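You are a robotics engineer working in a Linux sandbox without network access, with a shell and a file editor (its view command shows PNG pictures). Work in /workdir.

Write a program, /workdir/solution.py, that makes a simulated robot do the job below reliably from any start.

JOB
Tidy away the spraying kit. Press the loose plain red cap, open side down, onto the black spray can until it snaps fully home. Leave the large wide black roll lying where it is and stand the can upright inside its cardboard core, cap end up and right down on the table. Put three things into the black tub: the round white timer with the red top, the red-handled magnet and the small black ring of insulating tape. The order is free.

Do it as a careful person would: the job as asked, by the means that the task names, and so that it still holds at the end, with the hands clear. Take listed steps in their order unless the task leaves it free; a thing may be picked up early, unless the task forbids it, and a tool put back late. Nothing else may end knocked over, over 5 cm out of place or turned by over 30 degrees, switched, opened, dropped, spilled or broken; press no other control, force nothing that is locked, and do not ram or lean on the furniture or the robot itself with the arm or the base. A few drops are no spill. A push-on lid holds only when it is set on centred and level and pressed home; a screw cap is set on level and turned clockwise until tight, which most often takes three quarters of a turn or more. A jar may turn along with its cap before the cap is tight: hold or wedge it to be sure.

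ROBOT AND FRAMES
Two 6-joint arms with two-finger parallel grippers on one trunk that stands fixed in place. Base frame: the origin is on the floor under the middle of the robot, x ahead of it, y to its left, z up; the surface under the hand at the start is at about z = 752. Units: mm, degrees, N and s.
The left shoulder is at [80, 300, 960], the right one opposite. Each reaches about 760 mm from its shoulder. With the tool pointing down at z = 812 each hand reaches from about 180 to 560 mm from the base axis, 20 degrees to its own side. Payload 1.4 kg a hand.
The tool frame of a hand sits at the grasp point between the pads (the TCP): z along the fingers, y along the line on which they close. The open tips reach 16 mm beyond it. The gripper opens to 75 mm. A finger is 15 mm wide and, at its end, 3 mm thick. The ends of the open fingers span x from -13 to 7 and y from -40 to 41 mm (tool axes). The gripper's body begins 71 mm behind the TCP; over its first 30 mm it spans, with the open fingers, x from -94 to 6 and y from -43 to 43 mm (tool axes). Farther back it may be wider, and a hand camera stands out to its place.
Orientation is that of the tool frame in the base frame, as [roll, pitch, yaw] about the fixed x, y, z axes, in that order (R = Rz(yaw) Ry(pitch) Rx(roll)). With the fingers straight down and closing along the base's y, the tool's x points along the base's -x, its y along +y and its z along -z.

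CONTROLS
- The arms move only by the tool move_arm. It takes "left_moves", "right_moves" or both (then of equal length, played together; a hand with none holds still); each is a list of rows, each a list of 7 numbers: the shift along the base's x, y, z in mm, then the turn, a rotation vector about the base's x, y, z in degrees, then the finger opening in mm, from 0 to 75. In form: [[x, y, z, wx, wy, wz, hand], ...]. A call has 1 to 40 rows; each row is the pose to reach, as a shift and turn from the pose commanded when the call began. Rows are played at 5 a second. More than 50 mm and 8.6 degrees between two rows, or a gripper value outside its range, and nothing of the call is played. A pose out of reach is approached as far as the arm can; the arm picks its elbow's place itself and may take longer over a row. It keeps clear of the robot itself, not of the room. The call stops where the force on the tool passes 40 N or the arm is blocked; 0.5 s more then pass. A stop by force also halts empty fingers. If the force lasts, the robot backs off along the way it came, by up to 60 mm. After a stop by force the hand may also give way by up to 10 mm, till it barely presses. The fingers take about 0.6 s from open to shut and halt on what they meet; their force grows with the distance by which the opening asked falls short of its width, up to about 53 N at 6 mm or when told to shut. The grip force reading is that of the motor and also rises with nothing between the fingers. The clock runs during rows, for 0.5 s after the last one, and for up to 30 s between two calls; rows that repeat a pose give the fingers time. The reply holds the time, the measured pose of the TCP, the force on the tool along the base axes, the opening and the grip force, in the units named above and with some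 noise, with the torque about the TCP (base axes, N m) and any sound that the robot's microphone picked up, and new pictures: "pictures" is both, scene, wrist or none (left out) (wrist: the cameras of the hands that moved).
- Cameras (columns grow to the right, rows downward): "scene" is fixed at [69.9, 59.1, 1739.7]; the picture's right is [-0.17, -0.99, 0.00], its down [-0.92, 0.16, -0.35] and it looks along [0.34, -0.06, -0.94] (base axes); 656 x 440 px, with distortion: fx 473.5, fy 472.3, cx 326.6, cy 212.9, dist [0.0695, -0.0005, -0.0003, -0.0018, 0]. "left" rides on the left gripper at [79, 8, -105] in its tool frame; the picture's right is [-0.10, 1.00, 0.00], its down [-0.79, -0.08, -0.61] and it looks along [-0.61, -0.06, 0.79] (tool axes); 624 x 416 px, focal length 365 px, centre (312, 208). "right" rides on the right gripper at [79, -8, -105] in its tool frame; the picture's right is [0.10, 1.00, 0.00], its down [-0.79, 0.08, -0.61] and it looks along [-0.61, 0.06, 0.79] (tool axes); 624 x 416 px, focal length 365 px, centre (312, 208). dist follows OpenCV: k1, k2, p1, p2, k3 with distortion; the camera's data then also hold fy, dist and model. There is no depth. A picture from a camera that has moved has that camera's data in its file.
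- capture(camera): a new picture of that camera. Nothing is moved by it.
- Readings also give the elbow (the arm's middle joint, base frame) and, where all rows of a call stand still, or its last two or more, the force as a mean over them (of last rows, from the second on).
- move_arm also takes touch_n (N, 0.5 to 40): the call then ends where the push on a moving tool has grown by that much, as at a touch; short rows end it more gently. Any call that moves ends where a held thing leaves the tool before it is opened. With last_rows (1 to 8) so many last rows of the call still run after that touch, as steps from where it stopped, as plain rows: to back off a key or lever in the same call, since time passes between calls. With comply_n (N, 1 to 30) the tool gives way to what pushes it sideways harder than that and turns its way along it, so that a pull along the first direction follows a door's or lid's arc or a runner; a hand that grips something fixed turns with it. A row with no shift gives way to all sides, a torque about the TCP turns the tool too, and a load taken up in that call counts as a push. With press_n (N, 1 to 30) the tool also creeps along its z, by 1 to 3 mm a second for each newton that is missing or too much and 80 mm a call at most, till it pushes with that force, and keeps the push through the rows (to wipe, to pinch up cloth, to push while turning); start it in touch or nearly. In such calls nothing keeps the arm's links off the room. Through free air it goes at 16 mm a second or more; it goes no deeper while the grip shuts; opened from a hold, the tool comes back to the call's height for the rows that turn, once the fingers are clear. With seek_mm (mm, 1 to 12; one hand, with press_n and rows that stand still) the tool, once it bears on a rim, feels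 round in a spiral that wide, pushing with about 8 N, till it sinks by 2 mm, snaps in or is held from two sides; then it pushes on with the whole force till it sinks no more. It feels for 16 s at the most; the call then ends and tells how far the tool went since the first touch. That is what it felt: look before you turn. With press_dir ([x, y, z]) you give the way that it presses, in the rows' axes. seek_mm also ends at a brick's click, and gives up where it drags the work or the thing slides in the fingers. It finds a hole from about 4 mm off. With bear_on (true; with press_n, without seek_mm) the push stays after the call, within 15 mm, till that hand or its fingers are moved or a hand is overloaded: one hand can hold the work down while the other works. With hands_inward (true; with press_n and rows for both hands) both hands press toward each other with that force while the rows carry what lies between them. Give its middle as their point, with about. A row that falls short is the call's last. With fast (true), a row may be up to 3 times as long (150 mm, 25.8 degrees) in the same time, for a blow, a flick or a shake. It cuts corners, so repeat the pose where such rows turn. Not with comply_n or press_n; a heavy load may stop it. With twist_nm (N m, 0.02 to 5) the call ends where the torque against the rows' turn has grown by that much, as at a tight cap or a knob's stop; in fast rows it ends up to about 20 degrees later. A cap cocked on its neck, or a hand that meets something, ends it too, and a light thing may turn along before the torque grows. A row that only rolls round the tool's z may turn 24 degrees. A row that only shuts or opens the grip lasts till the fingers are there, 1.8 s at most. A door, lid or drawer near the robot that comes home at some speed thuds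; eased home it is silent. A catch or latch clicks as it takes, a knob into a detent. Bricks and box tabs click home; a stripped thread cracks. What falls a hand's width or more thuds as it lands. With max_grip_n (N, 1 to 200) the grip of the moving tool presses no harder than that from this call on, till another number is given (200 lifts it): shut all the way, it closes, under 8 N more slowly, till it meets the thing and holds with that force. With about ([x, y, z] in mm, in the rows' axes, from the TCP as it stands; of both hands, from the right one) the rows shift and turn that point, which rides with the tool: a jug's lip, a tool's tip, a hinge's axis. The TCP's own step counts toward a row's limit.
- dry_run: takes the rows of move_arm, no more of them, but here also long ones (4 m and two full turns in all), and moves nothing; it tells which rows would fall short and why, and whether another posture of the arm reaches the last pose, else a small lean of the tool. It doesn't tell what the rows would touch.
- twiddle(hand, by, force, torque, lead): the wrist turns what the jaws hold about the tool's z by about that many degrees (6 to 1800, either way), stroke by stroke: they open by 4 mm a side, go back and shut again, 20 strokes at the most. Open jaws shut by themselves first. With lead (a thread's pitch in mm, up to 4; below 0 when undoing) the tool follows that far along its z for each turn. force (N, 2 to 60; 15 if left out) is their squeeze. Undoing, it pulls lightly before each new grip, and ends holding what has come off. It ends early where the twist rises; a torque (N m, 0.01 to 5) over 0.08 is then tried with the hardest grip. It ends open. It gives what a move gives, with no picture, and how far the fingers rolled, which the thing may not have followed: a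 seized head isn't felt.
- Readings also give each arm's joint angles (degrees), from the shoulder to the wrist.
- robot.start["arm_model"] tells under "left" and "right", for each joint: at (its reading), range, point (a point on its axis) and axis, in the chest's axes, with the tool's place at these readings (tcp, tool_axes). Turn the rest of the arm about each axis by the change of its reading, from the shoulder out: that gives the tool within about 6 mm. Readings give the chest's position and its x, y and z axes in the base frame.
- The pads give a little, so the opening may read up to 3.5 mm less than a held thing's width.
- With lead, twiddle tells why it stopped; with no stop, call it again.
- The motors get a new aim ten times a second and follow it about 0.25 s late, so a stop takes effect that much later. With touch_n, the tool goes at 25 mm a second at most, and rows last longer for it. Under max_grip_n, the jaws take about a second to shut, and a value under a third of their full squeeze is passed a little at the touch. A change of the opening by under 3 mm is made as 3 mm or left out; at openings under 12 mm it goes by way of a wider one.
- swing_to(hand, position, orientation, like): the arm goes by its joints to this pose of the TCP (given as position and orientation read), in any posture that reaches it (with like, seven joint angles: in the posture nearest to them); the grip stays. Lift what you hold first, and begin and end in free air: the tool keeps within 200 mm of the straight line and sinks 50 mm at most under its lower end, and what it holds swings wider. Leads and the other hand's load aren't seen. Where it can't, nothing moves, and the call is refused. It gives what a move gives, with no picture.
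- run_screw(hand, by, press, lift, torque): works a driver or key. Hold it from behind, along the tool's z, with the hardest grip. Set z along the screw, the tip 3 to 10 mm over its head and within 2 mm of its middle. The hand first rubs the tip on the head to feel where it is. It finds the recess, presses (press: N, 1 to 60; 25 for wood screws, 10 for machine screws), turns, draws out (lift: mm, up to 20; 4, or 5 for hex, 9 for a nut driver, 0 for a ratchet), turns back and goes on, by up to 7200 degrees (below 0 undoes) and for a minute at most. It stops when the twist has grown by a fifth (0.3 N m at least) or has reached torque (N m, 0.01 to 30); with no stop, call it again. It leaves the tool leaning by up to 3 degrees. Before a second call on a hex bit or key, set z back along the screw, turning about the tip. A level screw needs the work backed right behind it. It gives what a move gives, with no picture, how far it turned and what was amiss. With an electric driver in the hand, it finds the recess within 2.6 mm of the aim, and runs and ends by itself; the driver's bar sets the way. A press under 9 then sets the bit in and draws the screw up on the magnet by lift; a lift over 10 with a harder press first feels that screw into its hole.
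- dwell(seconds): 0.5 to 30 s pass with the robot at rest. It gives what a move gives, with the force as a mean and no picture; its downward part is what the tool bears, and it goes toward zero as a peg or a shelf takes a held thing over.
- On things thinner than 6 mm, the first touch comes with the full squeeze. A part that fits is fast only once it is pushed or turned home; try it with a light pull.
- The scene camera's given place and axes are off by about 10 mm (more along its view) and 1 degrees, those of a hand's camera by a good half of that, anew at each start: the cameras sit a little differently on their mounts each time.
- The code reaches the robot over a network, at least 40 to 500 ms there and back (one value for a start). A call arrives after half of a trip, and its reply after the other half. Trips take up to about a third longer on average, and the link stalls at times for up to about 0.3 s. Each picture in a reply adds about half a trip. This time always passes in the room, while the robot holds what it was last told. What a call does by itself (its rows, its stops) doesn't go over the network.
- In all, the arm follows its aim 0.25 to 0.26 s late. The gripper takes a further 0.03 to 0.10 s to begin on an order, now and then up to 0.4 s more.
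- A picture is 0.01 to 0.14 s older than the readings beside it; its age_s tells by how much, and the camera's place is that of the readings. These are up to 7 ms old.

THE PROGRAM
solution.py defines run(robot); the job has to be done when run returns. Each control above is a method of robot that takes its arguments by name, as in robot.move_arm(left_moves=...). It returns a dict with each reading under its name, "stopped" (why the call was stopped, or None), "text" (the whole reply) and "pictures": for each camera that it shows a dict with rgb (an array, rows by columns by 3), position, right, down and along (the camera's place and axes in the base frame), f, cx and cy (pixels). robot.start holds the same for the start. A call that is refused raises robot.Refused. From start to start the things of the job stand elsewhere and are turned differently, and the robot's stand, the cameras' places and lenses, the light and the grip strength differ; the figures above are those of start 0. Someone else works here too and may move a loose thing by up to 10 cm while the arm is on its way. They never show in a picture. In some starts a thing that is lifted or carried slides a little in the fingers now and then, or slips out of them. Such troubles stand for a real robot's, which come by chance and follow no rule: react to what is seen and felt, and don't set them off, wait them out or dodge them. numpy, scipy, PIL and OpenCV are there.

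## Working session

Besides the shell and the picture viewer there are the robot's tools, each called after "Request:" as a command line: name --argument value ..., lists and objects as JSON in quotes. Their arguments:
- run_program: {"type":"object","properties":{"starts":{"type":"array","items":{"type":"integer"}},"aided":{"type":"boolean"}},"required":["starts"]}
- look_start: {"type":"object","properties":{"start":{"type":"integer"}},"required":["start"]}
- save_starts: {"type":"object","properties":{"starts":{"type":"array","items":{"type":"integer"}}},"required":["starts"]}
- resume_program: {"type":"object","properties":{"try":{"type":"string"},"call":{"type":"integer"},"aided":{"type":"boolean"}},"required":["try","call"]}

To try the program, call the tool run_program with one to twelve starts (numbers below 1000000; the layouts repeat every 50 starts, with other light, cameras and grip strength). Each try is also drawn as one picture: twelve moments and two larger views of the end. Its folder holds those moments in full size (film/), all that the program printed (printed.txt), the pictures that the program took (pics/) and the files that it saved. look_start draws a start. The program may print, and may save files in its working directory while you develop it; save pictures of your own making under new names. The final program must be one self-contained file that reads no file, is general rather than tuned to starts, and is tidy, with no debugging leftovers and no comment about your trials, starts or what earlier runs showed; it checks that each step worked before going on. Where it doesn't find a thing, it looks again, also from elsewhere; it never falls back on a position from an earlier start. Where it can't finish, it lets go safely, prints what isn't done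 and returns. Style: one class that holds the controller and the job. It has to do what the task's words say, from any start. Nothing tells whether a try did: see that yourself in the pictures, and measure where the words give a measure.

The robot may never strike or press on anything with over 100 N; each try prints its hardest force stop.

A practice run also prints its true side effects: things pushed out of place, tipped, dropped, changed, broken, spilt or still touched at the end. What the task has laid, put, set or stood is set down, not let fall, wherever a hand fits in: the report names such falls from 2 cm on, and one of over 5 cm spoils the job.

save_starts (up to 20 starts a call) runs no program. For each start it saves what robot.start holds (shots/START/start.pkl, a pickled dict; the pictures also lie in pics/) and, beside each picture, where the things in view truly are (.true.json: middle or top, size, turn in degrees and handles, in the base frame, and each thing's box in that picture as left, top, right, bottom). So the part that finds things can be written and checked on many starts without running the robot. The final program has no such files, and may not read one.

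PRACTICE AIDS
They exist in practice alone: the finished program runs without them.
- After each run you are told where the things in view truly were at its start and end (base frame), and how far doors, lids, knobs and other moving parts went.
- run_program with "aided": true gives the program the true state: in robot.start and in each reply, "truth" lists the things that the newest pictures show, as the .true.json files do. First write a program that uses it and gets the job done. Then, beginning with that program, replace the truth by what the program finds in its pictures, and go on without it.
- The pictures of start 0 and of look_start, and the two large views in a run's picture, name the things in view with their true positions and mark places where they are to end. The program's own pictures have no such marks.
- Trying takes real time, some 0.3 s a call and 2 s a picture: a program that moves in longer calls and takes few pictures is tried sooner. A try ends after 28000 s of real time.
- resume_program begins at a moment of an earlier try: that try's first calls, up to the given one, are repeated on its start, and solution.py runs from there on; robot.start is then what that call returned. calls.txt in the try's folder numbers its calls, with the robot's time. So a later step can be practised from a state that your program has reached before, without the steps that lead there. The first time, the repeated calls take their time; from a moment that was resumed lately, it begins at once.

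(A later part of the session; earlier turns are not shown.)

Request:
run_program --starts '[1,3,4,5,6,7,8,9,10,12,13,14]'

```text
start 1: the program ran to its end; ended at 523 s after 269 calls; force stops 0; side effects: none; picture: runs/013_start1/film.png
truly, at the start (base frame, mm): spray can middle [532.0, -108.0, 839.0], turned -162.0 degrees; work table middle [785.0, 350.0, 375.0], turned -90.0 degrees; insulating tape middle [419.0, 171.0, 759.0], turned 12.0 degrees; plastic tub middle [791.0, 82.0, 792.0], turned -67.0 degrees; pick-up magnet middle [449.0, -401.0, 785.0], turned -78.0 degrees; kitchen timer middle [643.0, 84.0, 767.0], turned 65.0 degrees; marker pen middle [375.0, -320.0, 759.0], turned -70.0 degrees; heaped strip middle [538.0, 401.0, 758.0], turned -58.0 degrees; heaped strip middle [572.0, 355.0, 756.0], turned -54.0 degrees; heaped strip middle [565.0, 381.0, 756.0], turned -30.0 degrees; heaped strip middle [578.0, 359.0, 758.0], turned -36.0 degrees; heaped strip middle [517.0, 447.0, 753.0], turned -85.0 degrees; heaped strip middle [533.0, 449.0, 771.0], turned -74.0 degrees; heaped strip middle [541.0, 444.0, 773.0], turned -74.0 degrees; heaped strip middle [573.0, 370.0, 751.0], turned -52.0 degrees; heaped strip middle [543.0, 441.0, 771.0], turned -73.0 degrees
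truly, at the end (base frame, mm): spray can middle [687.0, -104.0, 839.0], turned -166.0 degrees; work table middle [785.0, 350.0, 375.0], turned -90.0 degrees; insulating tape middle [778.0, 108.0, 763.0], turned 65.0 degrees; plastic tub middle [788.0, 87.0, 792.0], turned -68.0 degrees; pick-up magnet middle [800.0, 46.0, 789.0], turned -24.0 degrees; kitchen timer middle [777.0, 112.0, 790.0], turned 126.0 degrees; marker pen middle [375.0, -320.0, 759.0], turned -70.0 degrees; coating rack middle [415.0, 612.0, 1156.0], turned 2.0 degrees; heaped strip middle [538.0, 401.0, 758.0], turned -58.0 degrees; heaped strip middle [533.0, 449.0, 771.0], turned -74.0 degrees; heaped strip middle [541.0, 444.0, 773.0], turned -74.0 degrees; heaped strip middle [517.0, 462.0, 754.0], turned -87.0 degrees; heaped strip middle [515.0, 471.0, 756.0], turned -86.0 degrees
truly, parts that move: dial turns from 0 (shut) to 355 (open) degrees: 0 at the start, 0 to 0.2 on the way, 0.2 at the end; digital scale tare button slides from 0 (shut) to 2 (open) mm: -0 at the start, -0 to -0 on the way, -0 at the end
not done: []

start 3: the program ran to its end; ended at 446 s after 261 calls; force stops 0; side effects: none; picture: runs/013_start3/film.png
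truly, at the start (base frame, mm): spray can middle [420.0, -70.0, 839.0], turned -59.0 degrees; work table middle [735.0, 400.0, 375.0], turned -90.0 degrees; insulating tape middle [408.0, 218.0, 759.0], turned -75.0 degrees; plastic tub middle [648.0, -5.0, 792.0], turned -119.0 degrees; pick-up magnet middle [339.0, -160.0, 785.0], turned 162.0 degrees; kitchen timer middle [708.0, 174.0, 767.0], turned -45.0 degrees; marker pen middle [325.0, -270.0, 759.0], turned -70.0 degrees; duct tape middle [461.0, -189.0, 774.0], turned -90.0 degrees; heaped strip middle [522.0, 405.0, 756.0], turned -54.0 degrees; lid middle [420.0, 120.0, 776.0], turned -90.0 degrees; heaped strip middle [528.0, 409.0, 758.0], turned -36.0 degrees; heaped strip middle [488.0, 451.0, 758.0], turned -58.0 degrees; heaped strip middle [515.0, 431.0, 756.0], turned -30.0 degrees; heaped strip middle [528.0, 426.0, 760.0], turned -15.0 degrees; heaped strip middle [525.0, 428.0, 752.0], turned -43.0 degrees; heaped strip middle [578.0, 335.0, 756.0], turned -38.0 degrees
truly, at the end (base frame, mm): spray can middle [461.0, -189.0, 839.0], turned -77.0 degrees; work table middle [735.0, 400.0, 375.0], turned -90.0 degrees; insulating tape middle [657.0, 8.0, 763.0], turned -73.0 degrees; plastic tub middle [640.0, -15.0, 792.0], turned -120.0 degrees; pick-up magnet middle [629.0, -50.0, 789.0], turned 116.0 degrees; kitchen timer middle [660.0, 6.0, 790.0], turned -80.0 degrees; lid middle [461.0, -189.0, 923.0], turned -126.0 degrees; marker pen middle [325.0, -270.0, 759.0], turned -70.0 degrees; duct tape middle [461.0, -189.0, 774.0], turned -90.0 degrees; heaped strip middle [488.0, 451.0, 758.0], turned -58.0 degrees; heaped strip middle [483.0, 499.0, 771.0], turned -74.0 degrees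; heaped strip middle [522.0, 405.0, 756.0], turned -54.0 degrees; heaped strip middle [491.0, 494.0, 773.0], turned -74.0 degrees; coating rack middle [365.0, 662.0, 1156.0], turned 2.0 degrees; heaped strip middle [515.0, 431.0, 756.0], turned -30.0 degrees; heaped strip middle [528.0, 409.0, 758.0], turned -36.0 degrees
truly, parts that move: dial turns from 0 (shut) to 355 (open) degrees: 0 at the start, 0 to 0.1 on the way, 0 at the end
not done: []

start 4: the program ran to its end; ended at 639 s after 333 calls; force stops 0; side effects: none; picture: runs/013_start4/film.png
truly, at the start (base frame, mm): spray can middle [537.0, -134.0, 839.0], turned -74.0 degrees; work table middle [785.0, 350.0, 375.0], turned -90.0 degrees; insulating tape middle [533.0, 200.0, 759.0], turned 44.0 degrees; plastic tub middle [766.0, 12.0, 792.0], turned 179.0 degrees; pick-up magnet middle [477.0, -384.0, 785.0], turned -45.0 degrees; kitchen timer middle [720.0, 163.0, 767.0], turned 62.0 degrees; marker pen middle [375.0, -320.0, 759.0], turned -70.0 degrees; heaped strip middle [538.0, 401.0, 758.0], turned -58.0 degrees; heaped strip middle [572.0, 355.0, 756.0], turned -54.0 degrees; heaped strip middle [565.0, 381.0, 756.0], turned -30.0 degrees; heaped strip middle [578.0, 359.0, 758.0], turned -36.0 degrees; heaped strip middle [517.0, 447.0, 753.0], turned -85.0 degrees; heaped strip middle [533.0, 449.0, 771.0], turned -74.0 degrees; heaped strip middle [573.0, 370.0, 751.0], turned -52.0 degrees; heaped strip middle [541.0, 444.0, 773.0], turned -74.0 degrees; heaped strip middle [578.0, 376.0, 760.0], turned -15.0 degrees
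truly, at the end (base frame, mm): spray can middle [643.0, -174.0, 839.0], turned -81.0 degrees; work table middle [785.0, 350.0, 375.0], turned -90.0 degrees; insulating tape middle [791.0, 19.0, 763.0], turned 71.0 degrees; plastic tub middle [757.0, 17.0, 792.0], turned 180.0 degrees; pick-up magnet middle [720.0, 13.0, 789.0], turned -48.0 degrees; kitchen timer middle [794.0, 18.0, 790.0], turned 7.0 degrees; marker pen middle [375.0, -320.0, 759.0], turned -70.0 degrees; coating rack middle [415.0, 612.0, 1156.0], turned 2.0 degrees; heaped strip middle [538.0, 401.0, 758.0], turned -58.0 degrees; heaped strip middle [533.0, 449.0, 771.0], turned -74.0 degrees; lid middle [643.0, -174.0, 923.0], turned -119.0 degrees; heaped strip middle [541.0, 444.0, 773.0], turned -74.0 degrees; heaped strip middle [554.0, 425.0, 766.0], turned -13.0 degrees; heaped strip middle [572.0, 355.0, 756.0], turned -54.0 degrees; heaped strip middle [565.0, 381.0, 756.0], turned -30.0 degrees
truly, parts that move: dial turns from 0 (shut) to 355 (open) degrees: 0 at the start, 0 to 0.1 on the way, 0 at the end; digital scale tare button slides from 0 (shut) to 2 (open) mm: -0 at the start, -0 to -0 on the way, -0 at the end
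the magnet is no longer where it was; looking again
not done: []

start 5: the program ran to its end; ended at 508 s after 210 calls; force stops 0; side effects: none; picture: runs/013_start5/film.png
truly, at the start (base frame, mm): spray can middle [253.0, -201.0, 839.0], turned 144.0 degrees; work table middle [838.0, -202.0, 375.0], turned -135.0 degrees; insulating tape middle [521.0, -112.0, 759.0], turned 149.0 degrees; plastic tub middle [467.0, -334.0, 792.0], turned 18.0 degrees; pick-up magnet middle [136.0, -454.0, 785.0], turned 31.0 degrees; kitchen timer middle [576.0, -223.0, 767.0], turned -48.0 degrees; lid middle [417.0, -177.0, 776.0], turned -135.0 degrees; dial middle [576.0, -223.0, 798.0], turned to 0.0 degrees (shut 0.0, open 355.0); duct tape middle [386.0, -513.0, 774.0], turned -135.0 degrees; heaped strip middle [676.0, -147.0, 755.0], turned -44.0 degrees; heaped strip middle [681.0, -137.0, 756.0], turned -83.0 degrees; spare strip middle [494.0, -616.0, 755.0], turned -138.0 degrees; heaped strip middle [689.0, -145.0, 753.0], turned -83.0 degrees; heaped strip middle [695.0, -145.0, 760.0], turned -98.0 degrees; heaped strip middle [688.0, -134.0, 755.0], turned -93.0 degrees; heaped strip middle [714.0, -179.0, 756.0], turned -97.0 degrees
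truly, at the end (base frame, mm): spray can middle [388.0, -515.0, 839.0], turned 83.0 degrees; work table middle [838.0, -202.0, 375.0], turned -135.0 degrees; insulating tape middle [488.0, -332.0, 763.0], turned 125.0 degrees; plastic tub middle [471.0, -340.0, 792.0], turned 16.0 degrees; pick-up magnet middle [136.0, -454.0, 785.0], turned 31.0 degrees; kitchen timer middle [488.0, -332.0, 790.0], turned -87.0 degrees; lid middle [388.0, -515.0, 923.0], turned 173.0 degrees; dial middle [488.0, -332.0, 821.0], turned to 0.0 degrees (shut 0.0, open 355.0); duct tape middle [386.0, -513.0, 774.0], turned -135.0 degrees
truly, parts that move: dial turns from 0 (shut) to 355 (open) degrees: 0 at the start, 0 to 0 on the way, 0 at the end; digital scale tare button slides from 0 (shut) to 2 (open) mm: -0 at the start, -0 to -0 on the way, -0 at the end
the magnet is no longer where it was; looking again
the magnet is no longer where it was; looking again
the magnet is no longer where it was; looking again
the magnet is no longer where it was; looking again
the magnet is no longer where it was; looking again
the magnet is no longer where it was; looking again
the magnet is no longer where it was; looking again
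the magnet is no longer where it was; looking again
not done: ['magnet']

start 6: the program ran to its end; ended at 598 s after 331 calls; force stops 0; side effects: none; picture: runs/013_start6/film.png
truly, at the start (base frame, mm): spray can middle [516.0, -37.0, 839.0], turned -20.0 degrees; work table middle [785.0, 350.0, 375.0], turned -90.0 degrees; insulating tape middle [521.0, 196.0, 759.0], turned 107.0 degrees; plastic tub middle [778.0, 45.0, 792.0], turned -128.0 degrees; pick-up magnet middle [596.0, -373.0, 785.0], turned -146.0 degrees; kitchen timer middle [617.0, 120.0, 767.0], turned -110.0 degrees; marker pen middle [375.0, -320.0, 759.0], turned -70.0 degrees; heaped strip middle [538.0, 401.0, 758.0], turned -58.0 degrees; heaped strip middle [572.0, 355.0, 756.0], turned -54.0 degrees; heaped strip middle [565.0, 381.0, 756.0], turned -30.0 degrees; heaped strip middle [578.0, 359.0, 758.0], turned -36.0 degrees; heaped strip middle [517.0, 447.0, 753.0], turned -85.0 degrees; heaped strip middle [533.0, 449.0, 771.0], turned -74.0 degrees; heaped strip middle [541.0, 444.0, 773.0], turned -74.0 degrees; heaped strip middle [573.0, 370.0, 751.0], turned -52.0 degrees; heaped strip middle [543.0, 441.0, 771.0], turned -73.0 degrees
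truly, at the end (base frame, mm): spray can middle [686.0, -225.0, 839.0], turned -43.0 degrees; work table middle [785.0, 350.0, 375.0], turned -90.0 degrees; insulating tape middle [731.0, 26.0, 763.0], turned 49.0 degrees; plastic tub middle [750.0, 48.0, 792.0], turned -128.0 degrees; pick-up magnet middle [766.0, 86.0, 789.0], turned -41.0 degrees; kitchen timer middle [740.0, 30.0, 790.0], turned -147.0 degrees; marker pen middle [375.0, -320.0, 759.0], turned -70.0 degrees; coating rack middle [415.0, 612.0, 1156.0], turned 2.0 degrees; heaped strip middle [538.0, 401.0, 758.0], turned -58.0 degrees; heaped strip middle [533.0, 449.0, 771.0], turned -74.0 degrees; heaped strip middle [541.0, 444.0, 773.0], turned -74.0 degrees; heaped strip middle [539.0, 447.0, 768.0], turned -77.0 degrees; heaped strip middle [517.0, 462.0, 754.0], turned -87.0 degrees; heaped strip middle [515.0, 471.0, 756.0], turned -86.0 degrees; heaped strip middle [554.0, 425.0, 766.0], turned -13.0 degrees; heaped strip middle [548.0, 411.0, 753.0], turned -24.0 degrees
truly, parts that move: dial turns from 0 (shut) to 355 (open) degrees: 0 at the start, 0 to 0.1 on the way, 0.1 at the end; digital scale tare button slides from 0 (shut) to 2 (open) mm: -0 at the start, -0 to -0 on the way, -0 at the end
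the magnet has slipped from the fingers; looking again
not done: []

start 7: the program ran to its end; ended at 425 s after 250 calls; force stops 0; side effects: none; picture: runs/013_start7/film.png
truly, at the start (base frame, mm): spray can middle [510.0, -52.0, 839.0], turned -135.0 degrees; work table middle [735.0, 400.0, 375.0], turned -90.0 degrees; insulating tape middle [405.0, 257.0, 759.0], turned 82.0 degrees; plastic tub middle [703.0, 52.0, 792.0], turned 170.0 degrees; pick-up magnet middle [541.0, -229.0, 785.0], turned 142.0 degrees; kitchen timer middle [644.0, 217.0, 767.0], turned 135.0 degrees; marker pen middle [325.0, -270.0, 759.0], turned -70.0 degrees; heaped strip middle [522.0, 405.0, 756.0], turned -54.0 degrees; heaped strip middle [528.0, 409.0, 758.0], turned -36.0 degrees; lid middle [420.0, 120.0, 776.0], turned -90.0 degrees; heaped strip middle [488.0, 451.0, 758.0], turned -58.0 degrees; heaped strip middle [515.0, 431.0, 756.0], turned -30.0 degrees; heaped strip middle [532.0, 415.0, 756.0], turned 56.0 degrees; heaped strip middle [528.0, 426.0, 760.0], turned -15.0 degrees; heaped strip middle [525.0, 428.0, 752.0], turned -43.0 degrees; heaped strip middle [578.0, 335.0, 756.0], turned -38.0 degrees
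truly, at the end (base frame, mm): spray can middle [630.0, -99.0, 839.0], turned -144.0 degrees; work table middle [735.0, 400.0, 375.0], turned -90.0 degrees; insulating tape middle [723.0, 57.0, 763.0], turned 2.0 degrees; plastic tub middle [693.0, 60.0, 792.0], turned 170.0 degrees; pick-up magnet middle [656.0, 59.0, 789.0], turned 155.0 degrees; kitchen timer middle [722.0, 54.0, 790.0], turned 151.0 degrees; marker pen middle [325.0, -270.0, 759.0], turned -70.0 degrees; heaped strip middle [488.0, 451.0, 758.0], turned -58.0 degrees; heaped strip middle [483.0, 499.0, 771.0], turned -74.0 degrees; heaped strip middle [491.0, 494.0, 773.0], turned -74.0 degrees; heaped strip middle [522.0, 405.0, 756.0], turned -54.0 degrees; heaped strip middle [493.0, 491.0, 771.0], turned -73.0 degrees; heaped strip middle [515.0, 431.0, 756.0], turned -30.0 degrees; coating rack middle [365.0, 662.0, 1156.0], turned 2.0 degrees; heaped strip middle [528.0, 409.0, 758.0], turned -36.0 degrees; heaped strip middle [504.0, 475.0, 766.0], turned -13.0 degrees
truly, parts that move: dial turns from 0 (shut) to 355 (open) degrees: 0 at the start, 0 to 0 on the way, 0 at the end
not done: []

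start 8: the program ran to its end; ended at 340 s after 193 calls; force stops 0; side effects: none; picture: runs/013_start8/film.png
truly, at the start (base frame, mm): spray can middle [392.0, -2.0, 839.0], turned -109.0 degrees; work table middle [735.0, 400.0, 375.0], turned -90.0 degrees; insulating tape middle [333.0, 232.0, 759.0], turned 108.0 degrees; plastic tub middle [624.0, -58.0, 792.0], turned 117.0 degrees; pick-up magnet middle [308.0, -146.0, 785.0], turned -7.0 degrees; kitchen timer middle [514.0, 140.0, 767.0], turned -152.0 degrees; marker pen middle [325.0, -270.0, 759.0], turned -70.0 degrees; duct tape middle [499.0, -258.0, 774.0], turned -90.0 degrees; heaped strip middle [522.0, 405.0, 756.0], turned -54.0 degrees; heaped strip middle [528.0, 409.0, 758.0], turned -36.0 degrees; heaped strip middle [488.0, 451.0, 758.0], turned -58.0 degrees; lid middle [420.0, 120.0, 776.0], turned -90.0 degrees; heaped strip middle [515.0, 431.0, 756.0], turned -30.0 degrees; heaped strip middle [532.0, 415.0, 756.0], turned 56.0 degrees; heaped strip middle [528.0, 426.0, 760.0], turned -15.0 degrees; dial middle [514.0, 140.0, 798.0], turned to 0.0 degrees (shut 0.0, open 355.0)
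truly, at the end (base frame, mm): spray can middle [498.0, -258.0, 839.0], turned -143.0 degrees; work table middle [735.0, 400.0, 375.0], turned -90.0 degrees; insulating tape middle [593.0, -40.0, 763.0], turned 73.0 degrees; plastic tub middle [604.0, -68.0, 792.0], turned 118.0 degrees; pick-up magnet middle [619.0, -105.0, 789.0], turned -25.0 degrees; kitchen timer middle [596.0, -40.0, 790.0], turned -151.0 degrees; lid middle [498.0, -258.0, 923.0], turned -137.0 degrees; marker pen middle [325.0, -270.0, 759.0], turned -70.0 degrees; duct tape middle [499.0, -258.0, 774.0], turned -90.0 degrees; heaped strip middle [488.0, 451.0, 758.0], turned -58.0 degrees; heaped strip middle [522.0, 405.0, 756.0], turned -54.0 degrees; heaped strip middle [483.0, 499.0, 771.0], turned -74.0 degrees; heaped strip middle [491.0, 494.0, 773.0], turned -74.0 degrees; heaped strip middle [515.0, 431.0, 756.0], turned -30.0 degrees; heaped strip middle [528.0, 409.0, 758.0], turned -36.0 degrees; heaped strip middle [489.0, 497.0, 768.0], turned -77.0 degrees
truly, parts that move: dial turns from 0 (shut) to 355 (open) degrees: 0 at the start, 0 to 0 on the way, 0 at the end; digital scale tare button slides from 0 (shut) to 2 (open) mm: -0 at the start, -0 to -0 on the way, -0 at the end
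not done: []

start 9: the program ran to its end; ended at 556 s after 303 calls; force stops 0; side effects: none; picture: runs/013_start9/film.png
truly, at the start (base frame, mm): spray can middle [339.0, 84.0, 839.0], turned 24.0 degrees; work table middle [785.0, 450.0, 375.0], turned -90.0 degrees; insulating tape middle [474.0, 275.0, 759.0], turned 13.0 degrees; plastic tub middle [689.0, 147.0, 792.0], turned 79.0 degrees; pick-up magnet middle [487.0, -246.0, 785.0], turned -162.0 degrees; kitchen timer middle [550.0, 170.0, 767.0], turned -2.0 degrees; marker pen middle [375.0, -220.0, 759.0], turned -70.0 degrees; lid middle [470.0, 170.0, 776.0], turned -90.0 degrees; dial middle [550.0, 170.0, 798.0], turned to 0.0 degrees (shut 0.0, open 355.0); heaped strip middle [572.0, 455.0, 756.0], turned -54.0 degrees; heaped strip middle [578.0, 459.0, 758.0], turned -36.0 degrees; heaped strip middle [538.0, 501.0, 758.0], turned -58.0 degrees; heaped strip middle [632.0, 374.0, 755.0], turned 1.0 degrees; heaped strip middle [628.0, 385.0, 756.0], turned -38.0 degrees; heaped strip middle [565.0, 481.0, 756.0], turned -30.0 degrees; heaped strip middle [582.0, 465.0, 756.0], turned 56.0 degrees
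truly, at the end (base frame, mm): spray can middle [739.0, -114.0, 839.0], turned -14.0 degrees; work table middle [785.0, 450.0, 375.0], turned -90.0 degrees; insulating tape middle [681.0, 188.0, 763.0], turned 13.0 degrees; plastic tub middle [676.0, 158.0, 792.0], turned 81.0 degrees; pick-up magnet middle [673.0, 118.0, 789.0], turned -117.0 degrees; kitchen timer middle [687.0, 186.0, 790.0], turned 28.0 degrees; marker pen middle [375.0, -220.0, 759.0], turned -70.0 degrees
truly, parts that move: dial turns from 0 (shut) to 355 (open) degrees: 0 at the start, 0 to 0.2 on the way, 0.2 at the end
not done: []

start 10: the program ran to its end; ended at 433 s after 221 calls; force stops 0; side effects: none; picture: runs/013_start10/film.png
truly, at the start (base frame, mm): spray can middle [347.0, -98.0, 839.0], turned -164.0 degrees; work table middle [785.0, 400.0, 375.0], turned -90.0 degrees; insulating tape middle [356.0, 214.0, 759.0], turned -114.0 degrees; plastic tub middle [581.0, 47.0, 792.0], turned -87.0 degrees; pick-up magnet middle [456.0, -175.0, 785.0], turned -155.0 degrees; kitchen timer middle [690.0, 217.0, 767.0], turned 67.0 degrees; marker pen middle [375.0, -270.0, 759.0], turned -70.0 degrees; lid middle [470.0, 120.0, 776.0], turned -90.0 degrees; heaped strip middle [572.0, 405.0, 756.0], turned -54.0 degrees; heaped strip middle [578.0, 409.0, 758.0], turned -36.0 degrees; heaped strip middle [554.0, 475.0, 766.0], turned -13.0 degrees; heaped strip middle [517.0, 497.0, 753.0], turned -85.0 degrees; heaped strip middle [541.0, 494.0, 773.0], turned -74.0 degrees; heaped strip middle [628.0, 335.0, 756.0], turned -38.0 degrees; heaped strip middle [543.0, 491.0, 771.0], turned -73.0 degrees; heaped strip middle [533.0, 499.0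, 771.0], turned -74.0 degrees
truly, at the end (base frame, mm): spray can middle [721.0, -149.0, 839.0], turned 176.0 degrees; work table middle [785.0, 400.0, 375.0], turned -90.0 degrees; insulating tape middle [592.0, 82.0, 763.0], turned -140.0 degrees; plastic tub middle [581.0, 47.0, 792.0], turned -87.0 degrees; pick-up magnet middle [593.0, 7.0, 789.0], turned -111.0 degrees; kitchen timer middle [589.0, 72.0, 790.0], turned 87.0 degrees; marker pen middle [375.0, -270.0, 759.0], turned -70.0 degrees; coating rack middle [415.0, 662.0, 1156.0], turned 2.0 degrees
truly, parts that move: dial turns from 0 (shut) to 355 (open) degrees: 0 at the start, 0 to 0 on the way, 0 at the end; digital scale tare button slides from 0 (shut) to 2 (open) mm: -0 at the start, -0 to -0 on the way, -0 at the end
the can is no longer where it was; looking again
the can is no longer where it was; looking again
the can is no longer where it was; looking again
the can is no longer where it was; looking again
the can is no longer where it was; looking again
not done: []

start 12: the program ran to its end; ended at 514 s after 284 calls; force stops 0; side effects: none; picture: runs/013_start12/film.png
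truly, at the start (base frame, mm): spray can middle [489.0, -145.0, 839.0], turned -102.0 degrees; work table middle [785.0, 400.0, 375.0], turned -90.0 degrees; insulating tape middle [412.0, 265.0, 759.0], turned -45.0 degrees; plastic tub middle [618.0, 78.0, 792.0], turned -108.0 degrees; pick-up magnet middle [565.0, -193.0, 785.0], turned -87.0 degrees; kitchen timer middle [664.0, 224.0, 767.0], turned -96.0 degrees; marker pen middle [375.0, -270.0, 759.0], turned -70.0 degrees; lid middle [470.0, 120.0, 776.0], turned -90.0 degrees; heaped strip middle [538.0, 451.0, 758.0], turned -58.0 degrees; heaped strip middle [575.0, 428.0, 752.0], turned -43.0 degrees; heaped strip middle [576.0, 440.0, 754.0], turned -37.0 degrees; heaped strip middle [554.0, 475.0, 766.0], turned -13.0 degrees; heaped strip middle [517.0, 497.0, 753.0], turned -85.0 degrees; heaped strip middle [541.0, 494.0, 773.0], turned -74.0 degrees; heaped strip middle [543.0, 491.0, 771.0], turned -73.0 degrees; heaped strip middle [585.0, 440.0, 758.0], turned -49.0 degrees
truly, at the end (base frame, mm): spray can middle [686.0, -115.0, 839.0], turned -105.0 degrees; work table middle [785.0, 400.0, 375.0], turned -90.0 degrees; insulating tape middle [629.0, 108.0, 763.0], turned -60.0 degrees; plastic tub middle [612.0, 81.0, 792.0], turned -107.0 degrees; pick-up magnet middle [592.0, 44.0, 789.0], turned -76.0 degrees; kitchen timer middle [630.0, 106.0, 790.0], turned -60.0 degrees; marker pen middle [375.0, -270.0, 759.0], turned -70.0 degrees; heaped strip middle [538.0, 451.0, 758.0], turned -58.0 degrees
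truly, parts that move: dial turns from 0 (shut) to 355 (open) degrees: 0 at the start, 0 to 0 on the way, 0 at the end; digital scale tare button slides from 0 (shut) to 2 (open) mm: -0 at the start, -0 to -0 on the way, -0 at the end
the magnet is no longer where it was; looking again
not done: []

start 13: the program ran to its end; ended at 405 s after 192 calls; force stops 0; side effects: none; picture: runs/013_start13/film.png
truly, at the start (base frame, mm): spray can middle [431.0, -161.0, 839.0], turned 110.0 degrees; work table middle [735.0, 350.0, 375.0], turned -90.0 degrees; insulating tape middle [421.0, 225.0, 759.0], turned 132.0 degrees; plastic tub middle [574.0, 14.0, 792.0], turned -36.0 degrees; pick-up magnet middle [463.0, -352.0, 785.0], turned 149.0 degrees; kitchen timer middle [631.0, 179.0, 767.0], turned 180.0 degrees; marker pen middle [325.0, -320.0, 759.0], turned -70.0 degrees; heaped strip middle [488.0, 401.0, 758.0], turned -58.0 degrees; heaped strip middle [522.0, 355.0, 756.0], turned -54.0 degrees; heaped strip middle [528.0, 359.0, 758.0], turned -36.0 degrees; heaped strip middle [515.0, 381.0, 756.0], turned -30.0 degrees; heaped strip middle [528.0, 376.0, 760.0], turned -15.0 degrees; heaped strip middle [523.0, 370.0, 751.0], turned -52.0 degrees; heaped strip middle [532.0, 365.0, 756.0], turned 56.0 degrees; heaped strip middle [498.0, 411.0, 753.0], turned -24.0 degrees; heaped strip middle [525.0, 378.0, 752.0], turned -43.0 degrees
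truly, at the end (base frame, mm): spray can middle [602.0, -171.0, 839.0], turned 104.0 degrees; work table middle [735.0, 350.0, 375.0], turned -90.0 degrees; insulating tape middle [547.0, 22.0, 763.0], turned 77.0 degrees; plastic tub middle [574.0, 14.0, 792.0], turned -36.0 degrees; pick-up magnet middle [608.0, -6.0, 789.0], turned -140.0 degrees; kitchen timer middle [554.0, 27.0, 790.0], turned 139.0 degrees; marker pen middle [325.0, -320.0, 759.0], turned -70.0 degrees; coating rack middle [365.0, 612.0, 1156.0], turned 2.0 degrees; heaped strip middle [488.0, 401.0, 758.0], turned -58.0 degrees; lid middle [602.0, -171.0, 923.0], turned -73.0 degrees; heaped strip middle [483.0, 449.0, 771.0], turned -74.0 degrees; heaped strip middle [491.0, 444.0, 773.0], turned -74.0 degrees; heaped strip middle [493.0, 441.0, 771.0], turned -73.0 degrees; heaped strip middle [504.0, 425.0, 766.0], turned -13.0 degrees; heaped strip middle [467.0, 462.0, 754.0], turned -87.0 degrees; heaped strip middle [498.0, 411.0, 753.0], turned -24.0 degrees
truly, parts that move: dial turns from 0 (shut) to 355 (open) degrees: 0 at the start, 0 to 0 on the way, 0 at the end; digital scale tare button slides from 0 (shut) to 2 (open) mm: -0 at the start, -0 to -0 on the way, -0 at the end
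not done: []

start 14: the program ran to its end; ended at 477 s after 240 calls; force stops 0; side effects: none; picture: runs/013_start14/film.png
truly, at the start (base frame, mm): spray can middle [348.0, -40.0, 839.0], turned 122.0 degrees; work table middle [685.0, 400.0, 375.0], turned -90.0 degrees; insulating tape middle [421.0, 267.0, 759.0], turned -141.0 degrees; plastic tub middle [675.0, 78.0, 792.0], turned 172.0 degrees; pick-up magnet middle [432.0, -325.0, 785.0], turned 40.0 degrees; kitchen timer middle [543.0, 208.0, 767.0], turned 3.0 degrees; marker pen middle [275.0, -270.0, 759.0], turned -70.0 degrees; heaped strip middle [472.0, 405.0, 756.0], turned -54.0 degrees; heaped strip middle [478.0, 409.0, 758.0], turned -36.0 degrees; heaped strip middle [528.0, 335.0, 756.0], turned -38.0 degrees; heaped strip middle [532.0, 324.0, 755.0], turned 1.0 degrees; heaped strip middle [531.0, 342.0, 755.0], turned -48.0 degrees; dial middle [543.0, 208.0, 798.0], turned to 0.0 degrees (shut 0.0, open 355.0); heaped strip middle [482.0, 415.0, 756.0], turned 56.0 degrees; heaped strip middle [535.0, 332.0, 751.0], turned -60.0 degrees; heaped strip middle [478.0, 426.0, 760.0], turned -15.0 degrees
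truly, at the end (base frame, mm): spray can middle [472.0, -135.0, 839.0], turned 101.0 degrees; work table middle [685.0, 400.0, 375.0], turned -90.0 degrees; insulating tape middle [645.0, 83.0, 763.0], turned -138.0 degrees; plastic tub middle [666.0, 86.0, 792.0], turned 172.0 degrees; pick-up magnet middle [706.0, 88.0, 789.0], turned 101.0 degrees; kitchen timer middle [646.0, 81.0, 790.0], turned -12.0 degrees; lid middle [472.0, -135.0, 923.0], turned -122.0 degrees; marker pen middle [275.0, -270.0, 759.0], turned -70.0 degrees; duct tape middle [472.0, -135.0, 774.0], turned -90.0 degrees; heaped strip middle [472.0, 405.0, 756.0], turned -54.0 degrees; heaped strip middle [478.0, 409.0, 758.0], turned -36.0 degrees; heaped strip middle [465.0, 431.0, 756.0], turned -30.0 degrees; heaped strip middle [441.0, 494.0, 773.0], turned -74.0 degrees; heaped strip middle [478.0, 426.0, 760.0], turned -15.0 degrees; heaped strip middle [454.0, 475.0, 766.0], turned -13.0 degrees; heaped strip middle [482.0, 415.0, 756.0], turned 56.0 degrees
truly, parts that move: dial turns from 0 (shut) to 355 (open) degrees: 0 at the start, 0 to 0 on the way, 0 at the end; digital scale tare button slides from 0 (shut) to 2 (open) mm: -0 at the start, -0 to -0 on the way, -0 at the end
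the timer is no longer where it was; looking again
not done: []
```

```bash
cd /workdir
cp solution.py sol_013.py; for s in 5 10; do echo "== $s"; grep -B3 -m2 "TROUBLE" runs/013_start$s/log.txt | cut -c1-220; done; for s in 4 6 12 14; do echo "== $s"; grep -B3 -A8 -m1 "TROUBLE" runs/013_start$s/log.txt | grep -v " g [lr] .*F.*o [0-9.]* $" | cut -c1-230; done
```

```text
== 5
 96.2   g r [ 146. -458.  934.] miss [ 0.5  2.1 -1.9  0.1  0.6  0.2] F [0.7, 0.6, -0.5] b0 o 75.0 
 97.7   g r [ 146. -458.  859.] miss [-0.4 -1.7  0.8 -0.2 -0.3 -0.4] F [-1.2, -1.6, 1.3] b0 o 75.0 
 97.7 LOOK 12 right roll 0.4/0.85; magnet 1.0/0.19 MISSED magnet
 97.7 TROUBLE the magnet is no longer where it was
--
129.3   g r [ 146. -458.  934.] miss [-0.7  1.8 -0.2  0.4  0.1 -0.2] F [0.0, 2.9, -1.4] b0 o 48.0 
130.8   g r [ 146. -458.  859.] miss [ 0.2 -0.5  1.1 -0.3 -0.4  0. ] F [1.9, -0.6, 2.6] b0 o 48.0 
130.8 LOOK 14 right roll 0.4/0.85; magnet 1.0/0.19 MISSED magnet
130.8 TROUBLE the magnet is no longer where it was
== 10
 44.7   g l [488. 103. 889.] miss [ 1.7 -0.1  1.6 -0.1  0.  -0. ] F [-0.6, 0.2, -3.6] b0 o 62.6 
 48.4   g l [ 266.  -84. 1010.] miss [ 0.4  0.5 -1.7  0.1 -0.2 -0.1] F [-1.3, 4.7, -3.4] b0 o 62.6 
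 48.4 LOOK 8 left cap 0.7/0.72 d[ 0.  -0.3  0.1 -0.7  0.2  0.3]; roll 1.0/0.79; tub 0.1/0.00; can 0.8/0.30 MISSED can
 48.4 TROUBLE the can is no longer where it was
--
 57.5 PLAN cap left tilt 40 at [-1.7  0.  33. ] w 64 -> can [  0.   0. 147.] hd -54 gap 14 score 6.4
 63.1   g l [ 265.  -82. 1010.] miss [ 1.4 -1.4  3.3 -0.2 -0.2  0.2] F [-3.2, 7.0, -3.3] b0 o 62.6 
 63.1 LOOK 10 left cap 0.7/0.72 d[ 0.1 -0.  -0.  -0.  -0.1 -0. ]; roll 1.0/0.79; can 0.7/0.34 MISSED can
 63.1 TROUBLE the can is no longer where it was
== 4
245.6 PLAN magnet left tilt 25 at [ 2.7  0.  52. ] w 24 from [457. -29. 750.] hd -40 gap 31 -> tub [-40.  -8.   3.] hd -24 gap 12 score 11.1
265.8 LOOK 31 left roll 0.6/0.75; timer 0.6/0.84; tub 0.3/0.70; magnet 0.9/0.01; can 0.7/0.85 MISSED magnet
265.8 TROUBLE the magnet is no longer where it was
275.2   fingers l 75 -> 74.5 grip 0.1
275.2   fingers r 75 -> 74.9 grip 0.0
275.2 LOOK 32 scene roll 1.0/0.86; timer 1.0/0.90; tape 0.9/0.73; tub 1.0/0.73; magnet 1.0/0.02; can 1.0/0.83; magnet 1.0/0.02 MISSED magnet
275.2 search magnet 455,35:0.78 180,200:0.33 550,-85:0.37 250,175:0.31
== 6
215.8 LOOK 27 right magnet 0.8/0.45 d[ 0.2  0.3  0.   0.4 -1.9 -0.1]; roll 0.7/0.77 
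222.6   g r [ 365. -103.  932.] miss [ 121.7 -130.3  -37.     4.9   -1.7   11.2] F [-0.2, -0.1, -0.6] b1 o 0.0 stopped in row 8 (right hand): the held thing left the tool;
222.6 TROUBLE the magnet has slipped from the fingers
223.9   fingers r 14.0 -> 14.0 grip 0.0
227.7   fingers l 75 -> 75.1 grip 0.1
231.8   fingers r 75 -> 74.5 grip 0.0
231.8 LOOK 28 scene roll 1.0/0.80; timer 1.0/0.90; tape 1.0/0.73; tub 1.0/0.65; can 1.0/0.84 
== 12
216.7 LOOK 29 left roll 0.5/0.69; tub 0.3/0.62; magnet 1.0/0.06; can 0.2/0.78 MISSED magnet
216.7 TROUBLE the magnet is no longer where it was
227.4   fingers l 75 -> 75.0 grip 0.0
227.4   fingers r 75 -> 75.0 grip 0.1
227.4 LOOK 30 scene roll 1.0/0.87; timer 1.0/0.86; tape 1.0/0.86; tub 1.0/0.70; magnet 1.0/0.02; can 1.0/0.83; magnet 1.0/0.02 MISSED magnet
227.4 search magnet 570,-115:0.71 220,295:0.30 175,320:0.30 530,-140:0.26
== 14
310.0 LOOK 37 left timer 0.9/0.00; tub 0.3/0.70; can 0.2/0.00 MISSED timer
310.0 TROUBLE the timer is no longer where it was
319.5   fingers l 75 -> 75.0 grip 0.0
319.5   fingers r 75 -> 75.0 grip 0.1
319.5 LOOK 38 scene roll 1.0/0.85; timer 1.0/0.00; tub 1.0/0.86; can 1.0/0.85; timer 1.0/0.00 MISSED timer
319.5 search timer 625,265:0.89 635,115:0.25 480,-135:0.17
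```

```bash
cd /workdir && wc -l src/*.py && cat build.sh
```

```text
   93 src/dbg.py
  588 src/p1.py
  493 src/p2.py
  566 src/p3.py
   30 src/x_servo.py
 1770 total
#!/bin/bash
# build.sh [extra files]: concatenates the parts into solution.py
cd /workdir; cat src/p1.py src/p2.py src/p3.py "$@" > solution.py; python -c "import solution"
```

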